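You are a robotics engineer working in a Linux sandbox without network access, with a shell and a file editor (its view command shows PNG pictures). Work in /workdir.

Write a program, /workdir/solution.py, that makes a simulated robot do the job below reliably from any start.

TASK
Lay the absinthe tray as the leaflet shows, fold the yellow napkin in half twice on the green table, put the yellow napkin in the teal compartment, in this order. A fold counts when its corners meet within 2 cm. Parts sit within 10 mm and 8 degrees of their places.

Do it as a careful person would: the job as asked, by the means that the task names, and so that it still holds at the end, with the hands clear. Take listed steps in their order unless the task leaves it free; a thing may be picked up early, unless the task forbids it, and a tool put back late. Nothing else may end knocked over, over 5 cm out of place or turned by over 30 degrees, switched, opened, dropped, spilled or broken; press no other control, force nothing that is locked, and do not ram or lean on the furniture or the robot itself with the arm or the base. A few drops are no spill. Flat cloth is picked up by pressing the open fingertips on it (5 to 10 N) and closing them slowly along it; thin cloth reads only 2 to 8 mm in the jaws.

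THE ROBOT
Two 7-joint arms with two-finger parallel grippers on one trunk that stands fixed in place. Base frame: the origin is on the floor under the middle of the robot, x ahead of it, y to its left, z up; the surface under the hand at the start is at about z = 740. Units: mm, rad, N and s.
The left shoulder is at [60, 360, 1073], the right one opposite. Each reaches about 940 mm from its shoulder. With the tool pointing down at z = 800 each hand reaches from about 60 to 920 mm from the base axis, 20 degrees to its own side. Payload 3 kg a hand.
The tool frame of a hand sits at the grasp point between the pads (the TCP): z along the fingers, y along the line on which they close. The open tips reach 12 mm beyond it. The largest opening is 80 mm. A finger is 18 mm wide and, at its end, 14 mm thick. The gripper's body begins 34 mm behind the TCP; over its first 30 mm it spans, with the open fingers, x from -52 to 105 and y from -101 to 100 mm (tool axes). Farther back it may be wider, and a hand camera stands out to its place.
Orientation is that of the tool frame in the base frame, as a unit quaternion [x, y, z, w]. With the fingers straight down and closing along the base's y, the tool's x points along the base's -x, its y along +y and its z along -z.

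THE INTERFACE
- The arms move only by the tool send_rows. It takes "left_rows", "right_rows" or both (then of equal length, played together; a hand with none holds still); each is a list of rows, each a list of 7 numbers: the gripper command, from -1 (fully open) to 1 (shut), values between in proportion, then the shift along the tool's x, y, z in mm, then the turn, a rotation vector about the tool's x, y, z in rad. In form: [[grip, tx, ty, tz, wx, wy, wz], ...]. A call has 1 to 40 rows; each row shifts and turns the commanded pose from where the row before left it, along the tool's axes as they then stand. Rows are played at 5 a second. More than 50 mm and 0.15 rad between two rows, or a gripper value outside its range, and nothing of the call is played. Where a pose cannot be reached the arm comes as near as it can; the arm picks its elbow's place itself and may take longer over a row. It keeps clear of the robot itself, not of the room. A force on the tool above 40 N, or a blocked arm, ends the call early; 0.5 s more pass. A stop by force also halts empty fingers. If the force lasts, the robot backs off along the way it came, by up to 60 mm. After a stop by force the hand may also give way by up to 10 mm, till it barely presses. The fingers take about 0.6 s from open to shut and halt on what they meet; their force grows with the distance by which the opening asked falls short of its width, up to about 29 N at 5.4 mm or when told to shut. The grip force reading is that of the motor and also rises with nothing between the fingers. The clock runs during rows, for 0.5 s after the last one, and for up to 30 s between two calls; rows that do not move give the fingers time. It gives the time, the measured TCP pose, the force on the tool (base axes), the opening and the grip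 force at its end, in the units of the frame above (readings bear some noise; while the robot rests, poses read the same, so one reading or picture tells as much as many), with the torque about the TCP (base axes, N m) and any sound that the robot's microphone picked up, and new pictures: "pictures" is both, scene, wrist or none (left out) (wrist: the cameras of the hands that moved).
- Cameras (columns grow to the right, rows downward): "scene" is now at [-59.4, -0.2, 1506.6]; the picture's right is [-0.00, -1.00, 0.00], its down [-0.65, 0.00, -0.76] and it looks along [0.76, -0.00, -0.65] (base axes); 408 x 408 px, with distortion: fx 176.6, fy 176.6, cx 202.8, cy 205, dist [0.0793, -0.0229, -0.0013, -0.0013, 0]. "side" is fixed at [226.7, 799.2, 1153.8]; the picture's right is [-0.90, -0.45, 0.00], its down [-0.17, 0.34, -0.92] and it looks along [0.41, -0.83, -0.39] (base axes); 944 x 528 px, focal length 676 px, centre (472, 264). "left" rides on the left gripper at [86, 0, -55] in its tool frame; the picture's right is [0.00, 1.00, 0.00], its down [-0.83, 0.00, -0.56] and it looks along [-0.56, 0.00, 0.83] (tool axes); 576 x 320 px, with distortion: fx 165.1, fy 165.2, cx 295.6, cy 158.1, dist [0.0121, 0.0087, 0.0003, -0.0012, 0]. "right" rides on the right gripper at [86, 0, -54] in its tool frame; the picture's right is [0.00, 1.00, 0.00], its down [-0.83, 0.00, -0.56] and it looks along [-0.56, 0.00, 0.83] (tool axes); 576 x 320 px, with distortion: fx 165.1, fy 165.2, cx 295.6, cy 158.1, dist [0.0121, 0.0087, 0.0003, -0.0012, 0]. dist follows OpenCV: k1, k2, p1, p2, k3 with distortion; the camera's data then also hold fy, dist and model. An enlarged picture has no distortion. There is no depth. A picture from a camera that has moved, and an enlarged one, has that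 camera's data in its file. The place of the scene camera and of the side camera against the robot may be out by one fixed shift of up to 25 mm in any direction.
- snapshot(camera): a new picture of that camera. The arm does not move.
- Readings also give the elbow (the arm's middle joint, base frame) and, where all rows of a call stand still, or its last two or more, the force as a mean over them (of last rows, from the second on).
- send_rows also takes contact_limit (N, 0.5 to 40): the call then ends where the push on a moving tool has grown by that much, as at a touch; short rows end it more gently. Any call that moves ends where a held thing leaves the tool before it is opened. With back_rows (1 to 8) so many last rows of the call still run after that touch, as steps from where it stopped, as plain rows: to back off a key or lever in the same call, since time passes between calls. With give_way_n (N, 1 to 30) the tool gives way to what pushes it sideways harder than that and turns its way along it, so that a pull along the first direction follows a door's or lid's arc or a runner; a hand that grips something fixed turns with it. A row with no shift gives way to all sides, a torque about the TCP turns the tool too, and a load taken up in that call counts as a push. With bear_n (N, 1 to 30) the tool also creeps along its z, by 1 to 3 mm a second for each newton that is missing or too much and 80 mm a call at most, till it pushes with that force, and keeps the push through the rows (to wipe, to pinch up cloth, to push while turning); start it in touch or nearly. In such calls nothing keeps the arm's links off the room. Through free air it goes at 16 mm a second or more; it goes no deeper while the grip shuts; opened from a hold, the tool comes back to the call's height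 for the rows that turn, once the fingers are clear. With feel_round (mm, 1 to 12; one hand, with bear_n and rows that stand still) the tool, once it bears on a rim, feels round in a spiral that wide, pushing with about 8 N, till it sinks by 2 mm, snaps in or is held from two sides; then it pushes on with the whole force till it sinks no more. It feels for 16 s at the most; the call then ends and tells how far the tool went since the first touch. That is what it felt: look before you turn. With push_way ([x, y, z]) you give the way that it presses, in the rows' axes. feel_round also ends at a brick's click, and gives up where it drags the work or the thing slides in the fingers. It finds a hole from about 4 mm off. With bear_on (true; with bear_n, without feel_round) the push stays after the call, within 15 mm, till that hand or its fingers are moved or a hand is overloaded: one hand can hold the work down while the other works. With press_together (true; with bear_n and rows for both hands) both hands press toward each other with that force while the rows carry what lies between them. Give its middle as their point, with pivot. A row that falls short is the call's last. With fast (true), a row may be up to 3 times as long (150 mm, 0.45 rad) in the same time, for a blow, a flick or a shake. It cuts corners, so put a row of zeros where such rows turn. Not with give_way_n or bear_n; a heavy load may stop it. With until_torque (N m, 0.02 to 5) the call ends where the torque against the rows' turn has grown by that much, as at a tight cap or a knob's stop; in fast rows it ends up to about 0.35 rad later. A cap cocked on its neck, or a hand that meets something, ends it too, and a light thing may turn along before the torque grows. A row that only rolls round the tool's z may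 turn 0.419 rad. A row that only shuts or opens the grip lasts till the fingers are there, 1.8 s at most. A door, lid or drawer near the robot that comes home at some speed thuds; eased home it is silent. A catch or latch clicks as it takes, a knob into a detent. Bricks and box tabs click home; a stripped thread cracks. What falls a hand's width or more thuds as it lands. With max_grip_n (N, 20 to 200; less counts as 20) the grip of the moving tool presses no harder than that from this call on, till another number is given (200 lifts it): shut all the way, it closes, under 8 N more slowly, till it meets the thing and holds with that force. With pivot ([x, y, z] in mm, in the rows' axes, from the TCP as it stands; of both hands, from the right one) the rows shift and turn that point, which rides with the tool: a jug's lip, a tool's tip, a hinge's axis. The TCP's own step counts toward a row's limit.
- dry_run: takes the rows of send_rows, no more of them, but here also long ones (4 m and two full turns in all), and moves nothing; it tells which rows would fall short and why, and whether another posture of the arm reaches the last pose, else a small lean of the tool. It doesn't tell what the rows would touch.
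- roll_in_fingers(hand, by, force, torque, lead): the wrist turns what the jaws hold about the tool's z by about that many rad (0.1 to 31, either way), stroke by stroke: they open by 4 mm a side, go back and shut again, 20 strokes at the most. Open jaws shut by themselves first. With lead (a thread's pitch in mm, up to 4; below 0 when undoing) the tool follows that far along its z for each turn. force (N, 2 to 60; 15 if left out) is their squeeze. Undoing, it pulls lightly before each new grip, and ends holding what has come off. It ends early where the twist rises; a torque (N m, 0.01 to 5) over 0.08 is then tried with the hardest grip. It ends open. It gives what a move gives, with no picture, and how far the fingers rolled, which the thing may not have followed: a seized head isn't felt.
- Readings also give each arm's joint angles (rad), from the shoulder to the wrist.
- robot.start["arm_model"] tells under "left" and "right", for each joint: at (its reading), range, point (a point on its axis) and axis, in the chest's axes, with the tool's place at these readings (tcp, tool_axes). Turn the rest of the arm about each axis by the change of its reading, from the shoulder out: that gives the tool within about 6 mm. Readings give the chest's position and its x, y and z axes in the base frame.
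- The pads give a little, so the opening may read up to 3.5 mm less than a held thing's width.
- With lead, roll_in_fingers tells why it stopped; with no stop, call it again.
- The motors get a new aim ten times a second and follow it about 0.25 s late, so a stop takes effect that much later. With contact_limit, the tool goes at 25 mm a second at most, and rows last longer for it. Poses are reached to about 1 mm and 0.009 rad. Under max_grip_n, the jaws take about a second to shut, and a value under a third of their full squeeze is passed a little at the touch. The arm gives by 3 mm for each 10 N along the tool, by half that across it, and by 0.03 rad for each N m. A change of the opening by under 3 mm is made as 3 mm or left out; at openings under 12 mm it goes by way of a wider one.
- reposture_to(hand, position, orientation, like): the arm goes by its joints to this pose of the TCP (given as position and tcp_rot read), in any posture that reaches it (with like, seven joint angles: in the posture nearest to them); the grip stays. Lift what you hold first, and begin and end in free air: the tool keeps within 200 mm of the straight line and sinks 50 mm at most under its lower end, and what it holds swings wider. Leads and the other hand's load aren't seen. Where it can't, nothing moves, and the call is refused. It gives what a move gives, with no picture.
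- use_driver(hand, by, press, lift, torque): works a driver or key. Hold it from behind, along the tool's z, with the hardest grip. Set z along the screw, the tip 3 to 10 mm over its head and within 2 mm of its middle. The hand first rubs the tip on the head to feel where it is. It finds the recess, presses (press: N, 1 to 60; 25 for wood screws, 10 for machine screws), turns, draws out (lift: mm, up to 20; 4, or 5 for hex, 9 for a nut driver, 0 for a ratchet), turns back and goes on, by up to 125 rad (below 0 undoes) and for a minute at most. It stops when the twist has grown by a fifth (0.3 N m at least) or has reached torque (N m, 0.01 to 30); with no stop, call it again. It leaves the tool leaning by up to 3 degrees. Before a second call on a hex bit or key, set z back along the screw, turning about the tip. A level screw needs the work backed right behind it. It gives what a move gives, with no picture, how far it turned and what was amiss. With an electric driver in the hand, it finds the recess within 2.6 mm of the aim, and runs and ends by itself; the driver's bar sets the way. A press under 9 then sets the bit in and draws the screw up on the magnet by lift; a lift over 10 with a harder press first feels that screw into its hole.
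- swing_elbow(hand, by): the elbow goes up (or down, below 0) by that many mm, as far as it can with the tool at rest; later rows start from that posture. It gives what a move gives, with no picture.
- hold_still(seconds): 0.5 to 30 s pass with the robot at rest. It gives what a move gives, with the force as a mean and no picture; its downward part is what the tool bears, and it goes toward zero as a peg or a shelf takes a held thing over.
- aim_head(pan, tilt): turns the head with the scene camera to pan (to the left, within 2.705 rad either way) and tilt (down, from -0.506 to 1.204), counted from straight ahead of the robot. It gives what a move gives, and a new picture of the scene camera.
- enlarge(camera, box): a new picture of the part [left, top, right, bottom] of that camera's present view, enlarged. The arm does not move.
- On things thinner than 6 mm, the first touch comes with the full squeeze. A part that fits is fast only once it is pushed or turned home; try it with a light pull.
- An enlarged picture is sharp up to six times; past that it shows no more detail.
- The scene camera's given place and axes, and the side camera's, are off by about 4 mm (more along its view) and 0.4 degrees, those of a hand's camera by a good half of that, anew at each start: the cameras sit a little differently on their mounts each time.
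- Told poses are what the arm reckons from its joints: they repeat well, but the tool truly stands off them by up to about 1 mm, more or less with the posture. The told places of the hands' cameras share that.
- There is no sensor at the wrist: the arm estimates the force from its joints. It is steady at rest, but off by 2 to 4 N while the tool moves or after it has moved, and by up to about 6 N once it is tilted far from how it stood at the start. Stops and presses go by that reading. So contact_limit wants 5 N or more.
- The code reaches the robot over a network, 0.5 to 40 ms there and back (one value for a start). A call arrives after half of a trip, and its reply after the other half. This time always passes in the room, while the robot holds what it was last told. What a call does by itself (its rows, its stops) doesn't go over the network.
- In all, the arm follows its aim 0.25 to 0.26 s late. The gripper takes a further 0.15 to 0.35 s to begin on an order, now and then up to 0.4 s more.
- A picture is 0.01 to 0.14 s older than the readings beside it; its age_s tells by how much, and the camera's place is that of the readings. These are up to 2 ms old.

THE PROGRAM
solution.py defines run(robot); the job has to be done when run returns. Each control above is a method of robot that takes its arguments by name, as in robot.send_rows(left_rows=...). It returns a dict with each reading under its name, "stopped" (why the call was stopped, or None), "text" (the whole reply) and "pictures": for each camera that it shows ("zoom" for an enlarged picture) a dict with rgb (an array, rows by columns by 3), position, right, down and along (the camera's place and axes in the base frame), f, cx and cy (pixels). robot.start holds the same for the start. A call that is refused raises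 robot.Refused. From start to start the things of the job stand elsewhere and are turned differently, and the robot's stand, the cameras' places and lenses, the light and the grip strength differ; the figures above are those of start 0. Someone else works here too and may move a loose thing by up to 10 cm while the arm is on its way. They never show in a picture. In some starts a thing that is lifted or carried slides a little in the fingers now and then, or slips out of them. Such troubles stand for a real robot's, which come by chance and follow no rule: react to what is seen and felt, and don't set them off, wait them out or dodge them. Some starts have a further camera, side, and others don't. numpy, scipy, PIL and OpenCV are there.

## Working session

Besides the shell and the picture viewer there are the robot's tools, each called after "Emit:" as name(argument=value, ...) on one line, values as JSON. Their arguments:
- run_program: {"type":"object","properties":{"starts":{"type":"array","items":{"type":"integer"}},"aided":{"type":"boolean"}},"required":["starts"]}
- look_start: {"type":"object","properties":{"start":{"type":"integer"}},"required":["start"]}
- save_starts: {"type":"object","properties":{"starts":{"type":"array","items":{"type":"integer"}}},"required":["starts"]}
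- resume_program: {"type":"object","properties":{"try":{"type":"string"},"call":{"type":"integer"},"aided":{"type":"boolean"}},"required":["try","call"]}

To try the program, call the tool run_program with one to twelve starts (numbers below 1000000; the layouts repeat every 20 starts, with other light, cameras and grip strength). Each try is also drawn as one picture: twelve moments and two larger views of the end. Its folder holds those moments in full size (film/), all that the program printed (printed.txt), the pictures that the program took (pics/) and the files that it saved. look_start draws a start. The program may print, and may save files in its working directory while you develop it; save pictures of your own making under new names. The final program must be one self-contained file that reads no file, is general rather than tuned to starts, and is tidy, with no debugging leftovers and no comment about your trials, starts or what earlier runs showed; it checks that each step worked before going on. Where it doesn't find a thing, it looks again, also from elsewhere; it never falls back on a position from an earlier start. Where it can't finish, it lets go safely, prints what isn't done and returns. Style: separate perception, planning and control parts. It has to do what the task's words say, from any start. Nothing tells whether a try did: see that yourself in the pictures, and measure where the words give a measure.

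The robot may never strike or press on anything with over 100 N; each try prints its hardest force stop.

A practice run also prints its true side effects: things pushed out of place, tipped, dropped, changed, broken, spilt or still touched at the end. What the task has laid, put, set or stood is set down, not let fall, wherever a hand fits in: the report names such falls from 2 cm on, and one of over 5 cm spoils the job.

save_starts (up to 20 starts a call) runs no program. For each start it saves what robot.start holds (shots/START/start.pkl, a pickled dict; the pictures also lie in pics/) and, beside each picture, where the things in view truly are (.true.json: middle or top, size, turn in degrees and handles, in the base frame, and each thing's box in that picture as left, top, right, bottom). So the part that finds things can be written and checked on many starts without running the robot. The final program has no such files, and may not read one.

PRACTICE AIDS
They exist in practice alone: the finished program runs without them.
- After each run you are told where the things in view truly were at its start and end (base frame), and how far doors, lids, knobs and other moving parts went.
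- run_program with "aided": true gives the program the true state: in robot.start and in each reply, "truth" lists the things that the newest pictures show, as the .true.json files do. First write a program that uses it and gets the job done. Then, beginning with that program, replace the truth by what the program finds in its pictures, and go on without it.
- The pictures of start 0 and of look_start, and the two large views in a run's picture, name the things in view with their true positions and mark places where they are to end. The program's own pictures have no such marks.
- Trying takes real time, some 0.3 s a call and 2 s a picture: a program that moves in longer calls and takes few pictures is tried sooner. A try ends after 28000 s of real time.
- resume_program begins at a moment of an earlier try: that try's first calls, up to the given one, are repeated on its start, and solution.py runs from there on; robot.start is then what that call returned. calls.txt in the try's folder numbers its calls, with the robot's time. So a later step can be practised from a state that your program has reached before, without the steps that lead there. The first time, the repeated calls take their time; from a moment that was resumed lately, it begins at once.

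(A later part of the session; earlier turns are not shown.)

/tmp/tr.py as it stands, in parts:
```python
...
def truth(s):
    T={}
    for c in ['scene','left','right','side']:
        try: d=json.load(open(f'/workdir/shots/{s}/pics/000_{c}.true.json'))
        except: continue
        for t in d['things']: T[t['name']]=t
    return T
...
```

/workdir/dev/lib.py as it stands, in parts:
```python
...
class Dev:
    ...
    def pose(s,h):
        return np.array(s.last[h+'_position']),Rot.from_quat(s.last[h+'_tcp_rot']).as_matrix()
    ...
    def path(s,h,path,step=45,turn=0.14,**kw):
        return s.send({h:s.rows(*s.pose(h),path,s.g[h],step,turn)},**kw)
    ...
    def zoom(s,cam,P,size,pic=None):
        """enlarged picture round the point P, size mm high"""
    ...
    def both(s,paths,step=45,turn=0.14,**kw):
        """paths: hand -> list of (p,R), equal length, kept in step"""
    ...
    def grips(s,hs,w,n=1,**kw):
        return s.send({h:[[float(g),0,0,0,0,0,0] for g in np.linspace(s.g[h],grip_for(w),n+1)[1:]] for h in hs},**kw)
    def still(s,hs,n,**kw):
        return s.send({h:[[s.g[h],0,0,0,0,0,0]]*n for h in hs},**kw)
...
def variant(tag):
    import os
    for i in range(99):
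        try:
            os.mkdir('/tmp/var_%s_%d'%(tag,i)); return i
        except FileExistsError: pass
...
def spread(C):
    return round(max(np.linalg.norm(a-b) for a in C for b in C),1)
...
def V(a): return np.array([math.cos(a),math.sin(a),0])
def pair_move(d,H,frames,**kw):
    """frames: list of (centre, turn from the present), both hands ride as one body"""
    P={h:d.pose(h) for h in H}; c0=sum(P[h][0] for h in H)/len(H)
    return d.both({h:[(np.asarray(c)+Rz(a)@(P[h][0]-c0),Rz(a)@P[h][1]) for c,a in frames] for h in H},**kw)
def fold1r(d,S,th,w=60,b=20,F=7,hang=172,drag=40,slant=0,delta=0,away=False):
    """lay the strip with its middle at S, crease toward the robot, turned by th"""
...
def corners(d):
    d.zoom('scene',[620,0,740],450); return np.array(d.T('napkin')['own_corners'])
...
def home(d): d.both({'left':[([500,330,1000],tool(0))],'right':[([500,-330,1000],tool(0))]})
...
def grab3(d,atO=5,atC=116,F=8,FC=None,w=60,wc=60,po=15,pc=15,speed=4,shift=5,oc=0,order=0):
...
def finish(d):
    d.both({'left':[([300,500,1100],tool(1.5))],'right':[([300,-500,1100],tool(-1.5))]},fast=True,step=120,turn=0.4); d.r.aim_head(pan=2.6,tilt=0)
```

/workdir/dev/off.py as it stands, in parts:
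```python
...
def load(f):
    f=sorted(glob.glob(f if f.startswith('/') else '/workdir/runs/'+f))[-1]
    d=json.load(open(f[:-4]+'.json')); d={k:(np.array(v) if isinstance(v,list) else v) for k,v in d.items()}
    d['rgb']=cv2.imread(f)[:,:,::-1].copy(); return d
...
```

```bash
cd /workdir; ls; ls dev runs; cat dev/lib.py
```

```text
dev
pics
runs
shots
solution.py
start0
dev:
e1.py
e10.py
e11.py
e12.py
e13.py
e14.py
e15.py
e16.py
e17.py
e2.py
e3.py
e4.py
e5.py
e6.py
e7.py
e8.py
e9.py
lib.py
mont.py
off.py
run.sh

runs:
002_start0
003_start0
004_start4
005_start2
006_start17
006_start19
007_start39
007_start59
007_start79
008_start119
008_start19
008_start39
008_start59
008_start79
008_start99
009_start19
009_start59
009_start79
009_start99
010_start19
010_start59
010_start79
010_start99
011_start79
012_start79
013_start79
014_start19
014_start39
014_start59
014_start79
015_start59
016_start59
017_start119
017_start139
017_start159
017_start19
017_start39
017_start59
017_start79
017_start99
018_start19
018_start39
018_start59
018_start79
019_start19
019_start39
019_start59
019_start79
020_start19
020_start39
020_start59
020_start79
021_start19
021_start39
021_start59
021_start79
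022_start119
022_start139
022_start159
022_start179
022_start19
022_start199
022_start219
022_start239
022_start39
022_start59
022_start79
022_start99
import numpy as np, pickle, math, time
from scipy.spatial.transform import Rotation as Rot
def unit(v):
    v=np.asarray(v,float); return v/np.linalg.norm(v)
def Rz(a): return Rot.from_rotvec([0,0,a]).as_matrix()
DOWN=np.diag([-1.,1,-1])
def tool(yaw=0,pitch=0,roll=0):
    """yaw about base z; pitch>0 swings the fingers away from the camera side (forward at yaw 0); roll about tool x"""
    return Rz(yaw)@DOWN@Rot.from_rotvec([0,-pitch,0]).as_matrix()@Rot.from_rotvec([roll,0,0]).as_matrix()
def grip_for(w): return float(np.clip(1-w/40,-1,1))
class Dev:
    def __init__(s,robot):
        s.r=robot; s.last=robot.start; s.truth={}; s.pics=dict(robot.start.get('pictures') or {}); s.note(robot.start)
        if 'left_position' not in robot.start: s.note(robot.hold_still(seconds=0.5))
        s.g={h:(grip_for(s.last[h+'_opening']) if s.last[h+'_finger_force']<5 else 1) for h in('left','right')}
        s.n=0
    def note(s,r):
        if 'left_position' in r: s.last=r
        for t in r.get('truth') or []: s.truth[t['name']]=t
        return r
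    def T(s,k):
        return [t for n,t in s.truth.items() if n.endswith(k)][0]
    def pose(s,h):
        return np.array(s.last[h+'_position']),Rot.from_quat(s.last[h+'_tcp_rot']).as_matrix()
    def rows(s,p,R,path,g,step=45,turn=0.14,n=None):
        out=[]
        for q,Q in path:
            Q=R if Q is None else Q
            q=np.asarray(q,float)
            w=Rot.from_matrix(R.T@Q).as_rotvec()
            k=n or max(1,math.ceil(np.linalg.norm(q-p)/step),math.ceil(np.linalg.norm(w)/turn))
            d=(q-p)/k; S=Rot.from_rotvec(w/k).as_matrix()
            for i in range(k):
                out.append([g,*map(float,R.T@d),*map(float,w/k)]); R=R@S
            p=q
        return out
    def send(s,rows,quiet=False,**kw):
        n=max(len(v) for v in rows.values())
        for h in rows:
            rows[h]=rows[h]+[[rows[h][-1][0],0,0,0,0,0,0]]*(n-len(rows[h])); s.g[h]=rows[h][-1][0]
        goal={}
        for h,v in rows.items():
            p,R=s.pose(h)
            for w in v: p=p+R@w[1:4]; R=R@Rot.from_rotvec(w[4:]).as_matrix()
            goal[h]=p
        for i in range(0,n,40):
            r=s.note(s.r.send_rows(**{h+'_rows':v[i:i+40] for h,v in rows.items()},**kw))
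            if r['stopped']:
                if not quiet: print('STOP',r['stopped'][:90])
                break
        if not kw and not quiet and not r['stopped']:
            for h in goal:
                if np.linalg.norm(goal[h]-s.pose(h)[0])>4: print('SHORT',h,np.round(goal[h]-s.pose(h)[0]),[t for t in r['text'].split('\n') if 'short' in t or 'row' in t])
        return r
    def go(s,h,p,R=None,step=45,turn=0.14,**kw):
        return s.path(h,[(p,R)],step,turn,**kw)
    def path(s,h,path,step=45,turn=0.14,**kw):
        return s.send({h:s.rows(*s.pose(h),path,s.g[h],step,turn)},**kw)
    def grip(s,h,w,n=1,**kw):
        g0=s.g[h]; g1=grip_for(w)
        return s.send({h:[[float(g),0,0,0,0,0,0] for g in np.linspace(g0,g1,n+1)[1:]]},**kw)
    def state(s,h,tag=''):
        r=s.last; print(tag,h,r[h+'_position'],'F',r[h+'_contact_force'],'open',r[h+'_opening'],'gf',r[h+'_finger_force'])
    def zoom(s,cam,P,size,pic=None):
        """enlarged picture round the point P, size mm high"""
        if cam not in s.pics: s.pics[cam]=s.note(s.r.snapshot(camera=cam))['pictures'][cam]
        if cam in('left','right'):
            p,R=s.pose(cam); c=s.mount(cam); pos=p+R@c[0]; ax=R@c[1]; pic=s.pics[cam]
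        else:
            pic=pic or s.pics[cam]; pos=pic['position']; ax=np.array([pic['right'],pic['down'],pic['along']]).T
        q=ax.T@(np.asarray(P)-pos); H,W=pic['rgb'].shape[:2]
        u,v=pic['cx']+pic['f']*q[0]/q[2],pic['cy']+pic['f']*q[1]/q[2]
        hh=min(H/2,max(size/2*pic['f']/q[2],H/12)); hw=hh*W/H
        u=np.clip(u,hw,W-hw); v=np.clip(v,hh,H-hh)
        r=s.note(s.r.enlarge(camera=cam,box=[float(u-hw),float(v-hh),float(u+hw),float(v+hh)]))
        return r['pictures']['zoom']
    def mount(s,h):
        return np.array([86,0,-55.]),np.array([[0,1,0],[-.827,0,-.562],[-.562,0,.827]]).T
    def aim(s,h,cam_pos,target,yaw=0,**kw):
        """put the hand camera at cam_pos looking at target"""
        a=unit(np.asarray(target,float)-cam_pos); right=Rz(yaw)@[0,1,0]; right=unit(right-a*(a@right)); down=np.cross(a,right)
        R=np.array([right,down,a]).T@s.mount(h)[1].T
        R=Rot.from_matrix(R).as_matrix()
        return s.go(h,np.asarray(cam_pos)-R@s.mount(h)[0],R,**kw)
    def both(s,paths,step=45,turn=0.14,**kw):
        """paths: hand -> list of (p,R), equal length, kept in step"""
        cur={h:s.pose(h) for h in paths}; rows={h:[] for h in paths}
        for i in range(len(next(iter(paths.values())))):
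            n=max(len(s.rows(*cur[h],[paths[h][i]],s.g[h],step,turn)) for h in paths)
            for h in paths:
                rows[h]+=s.rows(*cur[h],[paths[h][i]],s.g[h],n=n)
                cur[h]=(np.asarray(paths[h][i][0],float),cur[h][1] if paths[h][i][1] is None else paths[h][i][1])
        return s.send(rows,**kw)
    def grips(s,hs,w,n=1,**kw):
        return s.send({h:[[float(g),0,0,0,0,0,0] for g in np.linspace(s.g[h],grip_for(w),n+1)[1:]] for h in hs},**kw)
    def still(s,hs,n,**kw):
        return s.send({h:[[s.g[h],0,0,0,0,0,0]]*n for h in hs},**kw)
    def nap(s,tag=''):
        t=s.T('napkin'); print(tag,'own',t['own_corners'],'open',t.get('lies_open'),'top',t.get('top_z')); return np.array(t['own_corners'])
up=np.array([0,0,1.])
def variant(tag):
    import os
    for i in range(99):
        try:
            os.mkdir('/tmp/var_%s_%d'%(tag,i)); return i
        except FileExistsError: pass
def clear_carafe(d,to=(800,560)):
    c=np.array(d.T('carafe')['centre']); c[2]=832; h='left'
    d.g[h]=grip_for(60); d.path(h,[(c+up*150-[60,0,0],tool()),(c+up*50,None),(c,None)])
    d.grip(h,0); d.state(h,'carafe'); q=np.array([*to,832.])
    d.path(h,[(c+up*160,None),(q+up*160,None),(q+up*20,None)]); d.go(h,q,step=5); d.grip(h,60); d.path(h,[(q+up*150,None),([600,300,1000],None)])
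def pinch(d,spec,F=7,anchored=True,speed=4):
    """spec: hand -> (centre, R, w, inward unit)"""
    H=tuple(spec)
    for h in H: d.g[h]=grip_for(spec[h][2])
    d.both({h:[(s[0]+up*70,s[1]),(s[0]+up*16,s[1])] for h,s in spec.items()})
    d.still(H,6,bear_n=F)
    rows={}
    n=int(max(s[2] for s in spec.values())/speed)
    for h,(c,R,w,inw) in spec.items():
        sh=R.T@inw*(w/2/n if anchored else 0)
        rows[h]=[[float(g),*map(float,sh),0,0,0] for g in np.linspace(d.g[h],1,n+1)[1:]]+[[1,0,0,0,0,0,0]]*2
    close_on(d,H,n*speed,F,speed)
def fold1(d,lay=-1,w=60,b=20,F=7):
    H=('left','right')
    NL,NR,FR,FL=C=np.array(d.T('napkin')['own_corners']); M=C.mean(0)
    ex=unit((FL-NL)+(FR-NR)); ey=np.cross(up,ex); yaw=math.atan2(ex[1],ex[0])
    spec={'left':((NL+FL)/2-ey*b,tool(yaw-math.pi/2),w,ex),'right':((NR+FR)/2+ey*b,tool(yaw+math.pi/2),w,ex)}
    d.both({h:[(s[0]+up*200,s[1])] for h,s in spec.items()})
    pinch(d,spec,F,anchored=False)
    P={h:d.pose(h)[0] for h in H}
    top=147
    d.both({h:[(P[h]+up*top-ex*lay*80,None),(P[h]+up*(top-50)-ex*lay*10,None),(P[h]+up*6+ex*lay*110,None)] for h in H},step=15)
    d.grips(H,30,2)
    d.both({h:[(P[h]+up*60+ex*lay*110,None),(P[h]+up*250+ey*(150 if h=='left' else -150),tool(0))] for h in H},step=40)
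    return ex,ey
def spread(C):
    return round(max(np.linalg.norm(a-b) for a in C for b in C),1)
import cv2
def yellow(pic):
    a=cv2.GaussianBlur(pic['rgb'],(0,0),1).astype('f4'); r,g,b=a[...,0],a[...,1],a[...,2]
    return ((r>g*1.05)&(g>b*1.7)&(g>r*0.55)&(r>40)).astype('u1')
def backp(pic,uv,z):
    uv=np.asarray(uv,float); x=(uv[...,0]+.5-pic['cx'])/pic['f']; y=(uv[...,1]+.5-pic['cy'])/pic['f']
    v=x[...,None]*np.array(pic['right'])+y[...,None]*np.array(pic['down'])+np.array(pic['along'])
    return np.array(pic['position'])+v*((z-pic['position'][2])/v[...,2])[...,None]
def outline(pic,z=742):
    cs,_=cv2.findContours(yellow(pic),cv2.RETR_EXTERNAL,cv2.CHAIN_APPROX_NONE)
    return backp(pic,max(cs,key=cv2.contourArea)[:,0],z)
def V(a): return np.array([math.cos(a),math.sin(a),0])
def pair_move(d,H,frames,**kw):
    """frames: list of (centre, turn from the present), both hands ride as one body"""
    P={h:d.pose(h) for h in H}; c0=sum(P[h][0] for h in H)/len(H)
    return d.both({h:[(np.asarray(c)+Rz(a)@(P[h][0]-c0),Rz(a)@P[h][1]) for c,a in frames] for h in H},**kw)
def fold1r(d,S,th,w=60,b=20,F=7,hang=172,drag=40,slant=0,delta=0,away=False):
    """lay the strip with its middle at S, crease toward the robot, turned by th"""
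    H=('left','right')
    NL,NR,FR,FL=C=np.array(d.T('napkin')['own_corners']); M=C.mean(0)
    ex=unit((FL-NL)+(FR-NR)); ey=np.cross(up,ex); yaw=math.atan2(ex[1],ex[0])
    spec={'left':((NL+FL)/2-ey*b+ex*delta,tool(yaw-math.pi/2),w,ex),'right':((NR+FR)/2+ey*b+ex*delta,tool(yaw+math.pi/2),w,ex)}
    d.both({h:[(s[0]+up*200,s[1])] for h,s in spec.items()})
    pinch(d,spec,F,anchored=False)
    c=sum(d.pose(h)[0] for h in H)/2; l=V(th) if away else -V(th); a=th-yaw
    E=np.array([*S[:2],c[2]])+l*55
    A=E-l*(140+drag)
    c=c+ex*slant
    pair_move(d,H,[(c+up*140,0),(c+up*hang,0)],step=15,quiet=True)
    pair_move(d,H,[((c+A)/2+up*hang,a/2),(A+up*hang,a)],step=20,turn=0.08)
    d.still(H,3)
    pair_move(d,H,[(A+up*140,0),(E-l*120+up*97,0),(E+up*6,0)],step=15)
    d.grips(H,30,2)
    pair_move(d,H,[(E+up*60,0),(E+up*200,0)],step=40)
def close_on(d,H,w,F,speed=4):
    n=int(w/speed)
    for k in range(3):
        r=d.send({h:[[float(g),0,0,0,0,0,0] for g in np.linspace(grip_for(d.last[h+'_opening']),1,n+1)[1:]] for h in H},bear_n=F,quiet=True)
        if not r['stopped']: break
        n=2
    for h in H: d.g[h]=1
    d.still(H,3)
def rel(C,o,a,b): return [(int(round((q-o)@a)),int(round((q-o)@b))) for q in C]
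def corners(d):
    d.zoom('scene',[620,0,740],450); return np.array(d.T('napkin')['own_corners'])
def fold2(d,near=22,far=18,F=14,w=60,po=15,pc=10,lay=1,look=False,hang=147,speed=4,wc=None):
    H=('left','right')
    C=corners(d); NL,NR,FR,FL=C
    c=unit(NL+FL-NR-FR); c[2]=0; l=np.cross(up,c); M=C.mean(0); M[2]=741   # l: open edge -> crease
    ho,hc=('right','left') if l[1]>0 else ('left','right')
    yo=math.atan2(l[1],l[0]); yc=math.atan2(-l[1],-l[0])
    d.g[ho]=grip_for(w); d.g[hc]=grip_for(wc or w)
    d.go(ho,M+up*130+l*30,tool(yo))
    O=outline(d.zoom(ho,M+l*70,260))-M; s=O[abs(O@c)<35]@l
    a,b=np.median(s[s<70]),np.median(s[s>70]); print('f1',rel(C,M,c,l),'edges %.0f %.0f'%(a,b))
    Ro=tool(yo,math.radians(po)); Rc=tool(yc,math.radians(pc))
    co=M+l*(a+near); cc=M+l*(b-far)
    d.both({ho:[(co+up*80-l*30,Ro),(co+up*60,Ro)],hc:[(cc+up*150+l*100,Rc),(cc+up*60,Rc)]})
    d.both({ho:[(co+up*18,Ro)],hc:[(cc+up*18,Rc)]},step=25)
    d.still(H,6,bear_n=F); d.zoom(ho,co,70); d.zoom(hc,cc,70)
    close_on(d,H,w,F,speed)
    d.zoom(ho,co,70); d.zoom(hc,cc,70)
    print('shut',d.last[ho+'_opening'],d.last[hc+'_opening'],[rel([p],q,c,l)[0] for p,q in zip(corners(d),C)])
    m=sum(d.pose(h)[0] for h in H)/2; u=-c*lay
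    pair_move(d,H,[(m+up*25-u*10,0)],step=12,quiet=True)
    pair_move(d,H,[(m+up*hang-u*80,0)],step=15); o=d.last[ho+'_opening'],d.last[hc+'_opening']
    if look:
        for h in(ho,hc): d.zoom(h,d.pose(h)[0]-up*60,200)
    pair_move(d,H,[(m+up*97-u*10,0),(m+up*8+u*110,0)],step=15)
    d.grips(H,30,2)
    pair_move(d,H,[(m+up*60+u*110,0)])
    d.both({'left':[([500,330,1000],tool(0))],'right':[([500,-330,1000],tool(0))]})
    d.zoom('scene',m+u*35-up*12,260); C=np.array(d.T('napkin')['own_corners']); print('up',o,'f2',rel(C,C.mean(0),c,l),'SPREAD',spread(C))
def grab2(d,near=14,far=28,F=12,w=60,po=15,pc=15,speed=4,wc=None,shift=0):
    H=('left','right')
    C=corners(d); NL,NR,FR,FL=C
    c=unit(NL+FL-NR-FR); c[2]=0; l=np.cross(up,c); M=C.mean(0); M[2]=741   # l: open edge -> crease
    l*=np.sign((np.array(d.T('napkin')['centre'])-M)@l)
    ho,hc=('right','left') if l[1]>0 else ('left','right')
    yo=math.atan2(l[1],l[0]); yc=math.atan2(-l[1],-l[0])
    d.g[ho]=grip_for(w); d.g[hc]=grip_for(wc or w)
    d.go(ho,M+up*130+l*30,tool(yo))
    O=outline(d.zoom(ho,M+l*70,260))-M; s=O[abs(O@c)<35]@l
    a,b=np.median(s[s<70]),np.median(s[s>70])
    Ro=tool(yo,math.radians(po)); Rc=tool(yc,math.radians(pc))
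    co=M+l*(a+near); cc=M+l*(b-far)+c*shift
    d.both({ho:[(co+up*80-l*30,Ro),(co+up*60,Ro)],hc:[(cc+up*150+l*100,Rc),(cc+up*60,Rc)]})
    d.both({ho:[(co+up*18,Ro)],hc:[(cc+up*18,Rc)]},step=25)
    d.still(H,6,bear_n=F); d.zoom(ho,co,70)
    close_on(d,H,w,F,speed); d.zoom(ho,co,70)
    print('edges %.0f %.0f'%(a,b),'shut',d.last[ho+'_opening'],d.last[hc+'_opening'],[rel([p],q,c,l)[0] for p,q in zip(corners(d),C)])
    return ho,hc,c,l
def report(d,tag,c,l,z=False):
    C=corners(d); m=C.mean(0)
    print(tag,' '.join(','.join('%.0f'%((q-m)@a) for a in ((c,l,up) if z else (c,l))) for q in C),'| S',spread(C))
def home(d): d.both({'left':[([500,330,1000],tool(0))],'right':[([500,-330,1000],tool(0))]})
def lay2(d,ho,hc,c,l,sgn=-1,a=110,b=110,taut=3,endz=8,verbose=True):
    H=('left','right'); m=sum(d.pose(h)[0] for h in H)/2; u=-c*sgn
    pair_move(d,H,[(m+up*25,0)],step=12,quiet=True)
    pair_move(d,H,[(m+up*175-u*a/2,0),(m+up*175-u*a,0)],step=15)
    d.both({ho:[(d.pose(ho)[0]-l*taut,None)],hc:[(d.pose(hc)[0]+l*taut,None)]},step=2);d.still(H,3)
    if verbose: report(d,'taut %.1f %.1f'%(d.last[ho+'_opening'],d.last[hc+'_opening']),c,l,True)
    pair_move(d,H,[(m+up*145-u*a,0),(m+up*100+u*(b-115),0),(m+up*endz+u*b,0)],step=15,quiet=True)
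    P={h:d.pose(h)[0] for h in H}
    d.grips(H,30,2)
    pair_move(d,H,[(m+up*60+u*b,0)],quiet=True)
    home(d); report(d,'free',c,l); d.zoom('scene',m+u*(b-75)-up*12,230)
    return P,u
def grab3(d,atO=5,atC=116,F=8,FC=None,w=60,wc=60,po=15,pc=15,speed=4,shift=5,oc=0,order=0):
    H=('left','right')
    C=corners(d); NL,NR,FR,FL=C
    c=unit(NL+FL-NR-FR); c[2]=0; l=np.cross(up,c); M=C.mean(0); M[2]=741
    l*=np.sign((np.array(d.T('napkin')['centre'])-M)@l)
    ho,hc=('right','left') if l[1]>0 else ('left','right')
    Ro=tool(math.atan2(l[1],l[0]),math.radians(po)); Rc=tool(math.atan2(-l[1],-l[0]),math.radians(pc))
    d.g[ho]=grip_for(w); d.g[hc]=grip_for(wc)
    co=M+l*atO+c*oc; cc=M+l*atC+c*(oc+shift)
    d.both({ho:[(co+up*150-l*100,Ro),(co+up*60,Ro)],hc:[(cc+up*150+l*100,Rc),(cc+up*60,Rc)]})
    d.both({ho:[(co+up*18,Ro)],hc:[(cc+up*18,Rc)]},step=25)
    if order==0:
        d.still(H,6,bear_n=F); d.zoom(ho,co,70); d.zoom(hc,cc,70); close_on(d,H,w,F,speed)
    else:
        for h in((ho,hc) if order==1 else (hc,ho)):
            f=F if h==ho else (FC or F)
            d.still((h,),6,bear_n=f); d.zoom(h,co if h==ho else cc,70); close_on(d,(h,),w if h==ho else wc,f,speed)
    d.zoom(ho,co,70); d.zoom(hc,cc,70)
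    print('shut',d.last[ho+'_opening'],d.last[hc+'_opening'],' '.join('%d,%d'%rel([p],q,c,l)[0] for p,q in zip(corners(d),C)))
    return ho,hc,c,l
def finish(d):
    d.both({'left':[([300,500,1100],tool(1.5))],'right':[([300,-500,1100],tool(-1.5))]},fast=True,step=120,turn=0.4); d.r.aim_head(pan=2.6,tilt=0)
```

```bash
cd /workdir; cat dev/e17.py; cat dev/run.sh; cat dev/mont.py; cat dev/off.py; cat /tmp/tr.py
```

```text
def run(robot):
    d=Dev(robot); d.zoom('scene',[650,0,740],380); H=('left','right')
    P=[{},dict(oc=-4),dict(atC=128),dict(atC=106,po=19,pc=19),dict(wc=48),dict(wc=72),dict(order=1),dict(order=2),dict(atO=2),dict(atO=9),dict(F=10),dict(speed=2)]
    v=variant('e17'); print(P[v])
    front=d.T('table')['top'][0]-350
    fold1r(d,[front+165,0],math.radians(-45),away=True); home(d)
    ho,hc,c,l=grab3(d,**P[v])
    m=sum(d.pose(h)[0] for h in H)/2; u=c; a,b=130,90
    pair_move(d,H,[(m+up*25,0)],step=12,quiet=True)
    pair_move(d,H,[(m+up*175-u*a/2,0),(m+up*175-u*a,0)],step=15)
    d.both({ho:[(d.pose(ho)[0]-l*3,None)],hc:[(d.pose(hc)[0]+l*3,None)]},step=2);d.still(H,3)
    report(d,'taut %.1f %.1f'%(d.last[ho+'_opening'],d.last[hc+'_opening']),c,l,True)
    pair_move(d,H,[(m+up*150-u*a,0),(m+up*100+u*(b-125),0),(m+up*8+u*b,0)],step=15,quiet=True)
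    d.grip(ho,30,2); d.path(ho,[(d.pose(ho)[0]+up*60,None),([450,330,950],tool(0))]); report(d,'laid',c,l)
    p=d.pose(hc)[0]; g=unit(u+l)
    d.path(hc,[(p+g*30+up*15,None),(p+g*70+up*15,None),(p+g*80,None)],step=12); d.grip(hc,30,2); d.go(hc,p+g*80+up*60); home(d)
    report(d,'drag',c,l); d.zoom('scene',p-g*10-up*12,230); finish(d)
#!/bin/bash
cat /workdir/dev/lib.py "$@" > /workdir/solution.py
#!/usr/bin/env python3
"""mont.py runglob cols width names...  -> /tmp/m.png"""
import sys,glob,os
from PIL import Image,ImageDraw
run=sys.argv[1]; cols=int(sys.argv[2]); w=int(sys.argv[3])
out=os.environ.get('OUT','/tmp/m.png')
if os.path.exists(out): os.remove(out)
rows=[]
for d in sorted(sum([glob.glob(f'/workdir/runs/{r}*') for r in run.split(',')],[])):
    fs=[]
    for n in sys.argv[4:] or ['*_zoom']:
        fs+=sorted(glob.glob(f'{d}/pics/{n}*.png')) or sorted(glob.glob(f'{d}/{n}*.png')) or sorted(glob.glob(f'{d}/{n}*.jpg'))
    sl=os.environ.get('SL')
    if sl: fs=[fs[int(i)] for i in sl.split(',') if -len(fs)<=int(i)<len(fs)]
    if os.environ.get('PACK') and rows: fs=rows.pop()+fs
    rows+=[fs[i:i+cols] for i in range(0,len(fs),cols)]
h=int(w*float(os.environ.get('ASP',0.56)))
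W=Image.new('RGB',(w*cols,h*len(rows)))
for y,r in enumerate(rows):
    for x,f in enumerate(r):
        i=Image.open(f).convert('RGB'); k=min(w/i.width,h/i.height); i=i.resize((int(i.width*k),int(i.height*k)),Image.LANCZOS)
        ImageDraw.Draw(i).text((3,3),f.split('runs/')[1].split('/')[0][4:]+' '+os.path.basename(f)[:-4],fill=(255,255,255))
        W.paste(i,(x*w,y*h))
W.save(out); print(W.size)
import numpy as np, json, cv2, glob
def load(f):
    f=sorted(glob.glob(f if f.startswith('/') else '/workdir/runs/'+f))[-1]
    d=json.load(open(f[:-4]+'.json')); d={k:(np.array(v) if isinstance(v,list) else v) for k,v in d.items()}
    d['rgb']=cv2.imread(f)[:,:,::-1].copy(); return d
def proj(c,P):
    q=(np.asarray(P,float)-c['position'])@np.array([c['right'],c['down'],c['along']]).T
    x,y=q[...,0]/q[...,2],q[...,1]/q[...,2]
    if 'dist' in c:
        k1,k2,p1,p2,k3=c['dist']; r=x*x+y*y; s=1+k1*r+k2*r*r
        x,y=x*s+2*p1*x*y+p2*(r+2*x*x),y*s+p1*(r+2*y*y)+2*p2*x*y
    return np.stack([c['cx']+c['f']*x,c['cy']+c.get('fy',c['f'])*y],-1)
def plane(c,o,ex,ey,w,h,res,grid=10):
    u,v=np.meshgrid((np.arange(int(w/res))+.5)*res-w/2,(np.arange(int(h/res))+.5)*res-h/2)
    P=np.asarray(o,float)+u[...,None]*np.asarray(ex,float)+v[...,None]*np.asarray(ey,float)
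    m=(proj(c,P)-.5).astype('f4'); im=cv2.remap(c['rgb'],m[...,0],m[...,1],cv2.INTER_CUBIC)
    if grid:
        ov=im.copy()
        for a in np.arange(-(w//2//grid)*grid,w/2,grid):
            x=int((a+w/2)/res); cv2.line(ov,(x,0),(x,im.shape[0]),(0,255,255) if a else (255,0,0),1); cv2.putText(im,str(int(a)),(x+1,10),0,.35,(255,255,0))
        for a in np.arange(-(h//2//grid)*grid,h/2,grid):
            y=int((a+h/2)/res); cv2.line(ov,(0,y),(im.shape[1],y),(0,255,255) if a else (255,0,0),1); cv2.putText(im,str(int(a)),(0,y-1),0,.35,(255,255,0))
        im=cv2.addWeighted(im,.75,ov,.25,0)
    return im
def save(im,f='/tmp/m.png'): cv2.imwrite(f,im[:,:,::-1])
def stack(ims,ax=1):
    n=max(i.shape[1-ax] for i in ims)
    return np.concatenate([np.pad(i,((0,n-i.shape[0]),(0,0),(0,0)) if ax==1 else ((0,0),(0,n-i.shape[1]),(0,0))) for i in ims],ax)
import json,glob,pickle
def truth(s):
    T={}
    for c in ['scene','left','right','side']:
        try: d=json.load(open(f'/workdir/shots/{s}/pics/000_{c}.true.json'))
        except: continue
        for t in d['things']: T[t['name']]=t
    return T
if __name__=='__main__':
  for s in range(20):
    T=truth(s)
    d=pickle.load(open(f'/workdir/shots/{s}/start.pkl','rb'))
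    print('==',s,list(d['pictures']),d['left_position'],d['right_position'],d['chest position'],d['head pan, tilt'])
    for n,t in T.items():
        print('   ',n,t.get('centre',t.get('top')),t.get('size'),t.get('yaw'),t.get('foot_top_z',''),t.get('corners',''))
```

View /workdir/start0/pics/000_scene.png

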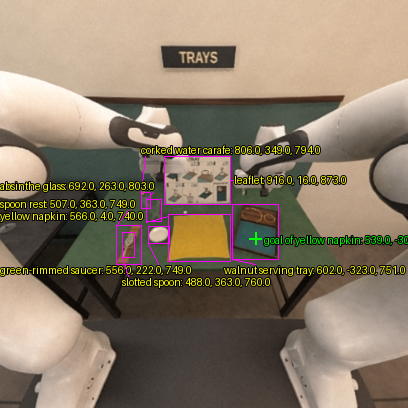

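View /workdir/start0/pics/000_side.png

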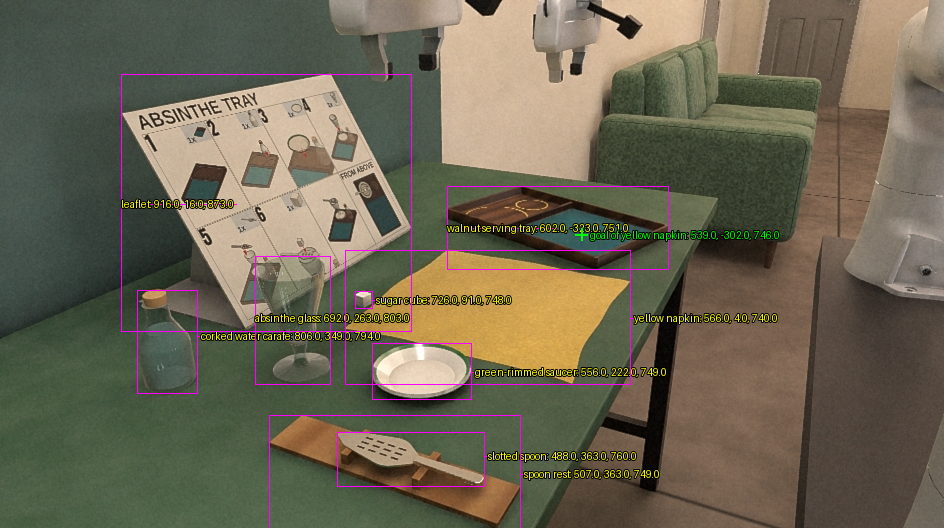

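```bash
cd /workdir; python3 - <<'E'
import sys; sys.path.insert(0,'/tmp')
from tr import truth
for s in range(20):
    T=truth(s)
    def g(k):
        t=[t for n,t in T.items() if n.endswith(k)]
        if not t: return '-'
        t=t[0]; c=t.get('centre',t.get('top'))
        return '%d,%d'%(c[0],c[1])+('/%d'%t['yaw'] if k in('tray','spoon','leaflet','cube') and 'yaw' in t else '')
    print(s,' '.join(k[:4]+'='+g(k) for k in ['table','napkin','leaflet','tray','carafe','saucer','glass','spoon','cube']))
print(list(T))
E
```

```text
0 tabl=720,0 napk=566,4 leaf=916,16/-89 tray=602,-323/-109 cara=806,349 sauc=556,222 glas=692,263 spoo=488,363/-179 cube=726,91/171
1 tabl=670,0 napk=516,4 leaf=811,-128/-93 tray=505,-369/-168 cara=699,450 sauc=469,252 glas=608,263 spoo=464,412/166 cube=714,240/143
2 tabl=770,50 napk=616,54 leaf=- tray=623,-251/97 cara=813,105 sauc=558,295 glas=852,414 spoo=596,458/175 cube=695,297/4
3 tabl=720,0 napk=566,4 leaf=897,8/-84 tray=638,-368/100 cara=754,332 sauc=451,242 glas=671,218 spoo=580,422/-176 cube=426,374/-91
4 tabl=770,0 napk=616,4 leaf=883,65/-88 tray=656,-367/-104 cara=804,340 sauc=481,226 glas=694,286 spoo=551,387/178 cube=593,309/170
5 tabl=770,0 napk=650,3 leaf=- tray=605,-377/-17 cara=696,284 sauc=504,263 glas=517,469 spoo=601,375/180 cube=718,183/168
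6 tabl=820,100 napk=688,95 leaf=- tray=735,-216/93 cara=834,354 sauc=537,326 glas=679,325 spoo=670,492/158 cube=779,288/-101
7 tabl=720,100 napk=566,104 leaf=954,15/-91 tray=583,-261/-38 cara=751,308 sauc=449,334 glas=599,298 spoo=633,493/153 cube=726,194/96
8 tabl=820,-50 napk=650,-15 leaf=- tray=672,-430/-85 cara=768,220 sauc=542,170 glas=613,420 spoo=651,325/180 cube=566,251/2
9 tabl=720,-50 napk=566,-46 leaf=957,-159/-89 tray=630,-337/90 cara=709,185 sauc=546,192 glas=867,294 spoo=633,335/-171 cube=735,13/-12
10 tabl=620,-100 napk=476,-106 leaf=771,-124/-88 tray=535,-536/-81 cara=564,114 sauc=383,170 glas=759,249 spoo=479,314/-152 cube=498,101/-33
11 tabl=820,-50 napk=666,-46 leaf=- tray=773,-477/-77 cara=876,352 sauc=600,179 glas=862,211 spoo=656,335/-159 cube=871,-65/-76
12 tabl=620,-50 napk=466,-46 leaf=779,69/-85 tray=486,-429/130 cara=352,402 sauc=345,202 glas=468,235 spoo=536,337/177 cube=481,42/-70
13 tabl=720,0 napk=543,-3 leaf=- tray=673,-414/65 cara=788,158 sauc=435,242 glas=577,214 spoo=567,368/180 cube=719,437/-84
14 tabl=770,-100 napk=604,-77 leaf=- tray=670,-493/170 cara=777,154 sauc=512,159 glas=660,154 spoo=608,261/-177 cube=758,344/115
15 tabl=820,-50 napk=666,-46 leaf=965,36/-93 tray=714,-431/-134 cara=783,160 sauc=554,225 glas=689,156 spoo=689,345/-165 cube=807,54/-4
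16 tabl=620,0 napk=466,4 leaf=853,12/-89 tray=512,-321/-108 cara=667,34 sauc=380,251 glas=553,250 spoo=449,366/177 cube=411,94/61
17 tabl=770,100 napk=616,104 leaf=- tray=659,-206/76 cara=815,295 sauc=527,340 glas=705,350 spoo=706,505/152 cube=613,305/-152
18 tabl=670,0 napk=516,4 leaf=884,79/-87 tray=584,-408/-163 cara=656,218 sauc=439,247 glas=709,380 spoo=436,395/161 cube=531,63/179
19 tabl=770,0 napk=616,4 leaf=983,-56/-81 tray=637,-381/-22 cara=810,212 sauc=526,243 glas=634,485 spoo=543,376/177 cube=776,412/60
['walnut serving tray', 'corked water carafe', 'green-rimmed saucer', 'absinthe glass', 'slotted spoon', 'sugar cube', 'yellow napkin', 'green table', 'teal compartment', 'spoon rest', 'leaflet']
```

```bash
cd /workdir; cat >> dev/lib.py <<'E'
import json
LOG=[]
def log(d,tag,c,l,**kw):
    C=corners(d); m=C.mean(0)
    LOG.append(dict(tag=tag,C=[[round(float((q-m)@a),1) for a in (c,l,up)] for q in C],S=spread(C),o=[d.last['left_opening'],d.last['right_opening']],**kw))
    json.dump(LOG,open('log.json','w'))
E
cat > dev/e18.py <<'E'
def run(robot):
    d=Dev(robot); d.zoom('scene',[650,0,740],380); H=('left','right')
    v=variant('e18'); P=[dict(atO=3,shift=3),dict(atO=3,shift=0),dict(atO=3,shift=3,oc=-4),dict(atO=3,shift=0,oc=-4)][v%4]
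    front=d.T('table')['top'][0]-350
    fold1r(d,[front+165,0],math.radians(-45),away=True); home(d)
    log(d,'f1',V(math.pi/4),V(-math.pi/4),P=P)
    ho,hc,c,l=grab3(d,**P)
    m=sum(d.pose(h)[0] for h in H)/2; z=m[2]
    pair_move(d,H,[(m+up*25,0)],step=12,quiet=True)
    pair_move(d,H,[(m+up*175,0)],step=15)
    dl=d.pose(hc)[0]-d.pose(ho)[0]; a=-math.pi/2-math.atan2(dl[1],dl[0])
    Q=lambda x,h:np.array([front+x,0,z+h])
    pair_move(d,H,[(Q(60,175),a)],step=15,turn=0.08); c,l=V(0),V(-math.pi/2)
    d.both({ho:[(d.pose(ho)[0]-l*3,None)],hc:[(d.pose(hc)[0]+l*3,None)]},step=2)
    for k,style in enumerate([['edge','table','edge','table'],['table','edge','back','edge']][v//4%2]):
        if style=='edge':
            pair_move(d,H,[(Q(-40,175),0),(Q(-40,20),0)],step=20); d.still(H,3); log(d,'hang',c,l)
            pair_move(d,H,[(Q(10,20),0),(Q(170,20),0),(Q(200,8),0)],step=12)
        elif style=='table':
            pair_move(d,H,[(Q(20,175),0)],step=20); d.still(H,3); log(d,'hang',c,l)
            pair_move(d,H,[(Q(20,150),0),(Q(115,100),0),(Q(240,8),0)],step=15)
        else:
            pair_move(d,H,[(Q(270,175),0)],step=20); d.still(H,3); log(d,'hang',c,l)
            pair_move(d,H,[(Q(270,150),0),(Q(175,100),0),(Q(50,8),0)],step=15)
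        log(d,style,c,l)
        if k<3: pair_move(d,H,[(Q(130,175),0)],step=20)
    m=sum(d.pose(h)[0] for h in H)/2
    d.grips(H,30,2); pair_move(d,H,[(m+up*60,0)]); home(d); log(d,'free',c,l); d.zoom('scene',m-c*75-up*12,230); finish(d)
E
cat > dev/logs.py <<'E'
#!/usr/bin/env python3
import sys,glob,json
skip=sys.argv[2].split(',') if len(sys.argv)>2 else []
for f in sorted(glob.glob('/workdir/runs/%s*/log.json'%sys.argv[1])):
    L=json.load(open(f)); print(f.split('/')[-2],[e['P'] for e in L if 'P' in e])
    for e in L:
        if e['tag'] in skip or 'C' not in e: continue
        z=e['tag'].startswith('hang')
        print('  %-7s'%e['tag'],' '.join('%d,%d'%(round(q[0]),round(q[1]))+(',%d'%q[2] if z else '') for q in e['C']),'S%d'%e['S'])
E
chmod +x dev/logs.py; rm -rf /tmp/var_e18*; dev/run.sh dev/e18.py
```

```text
(no output)
```

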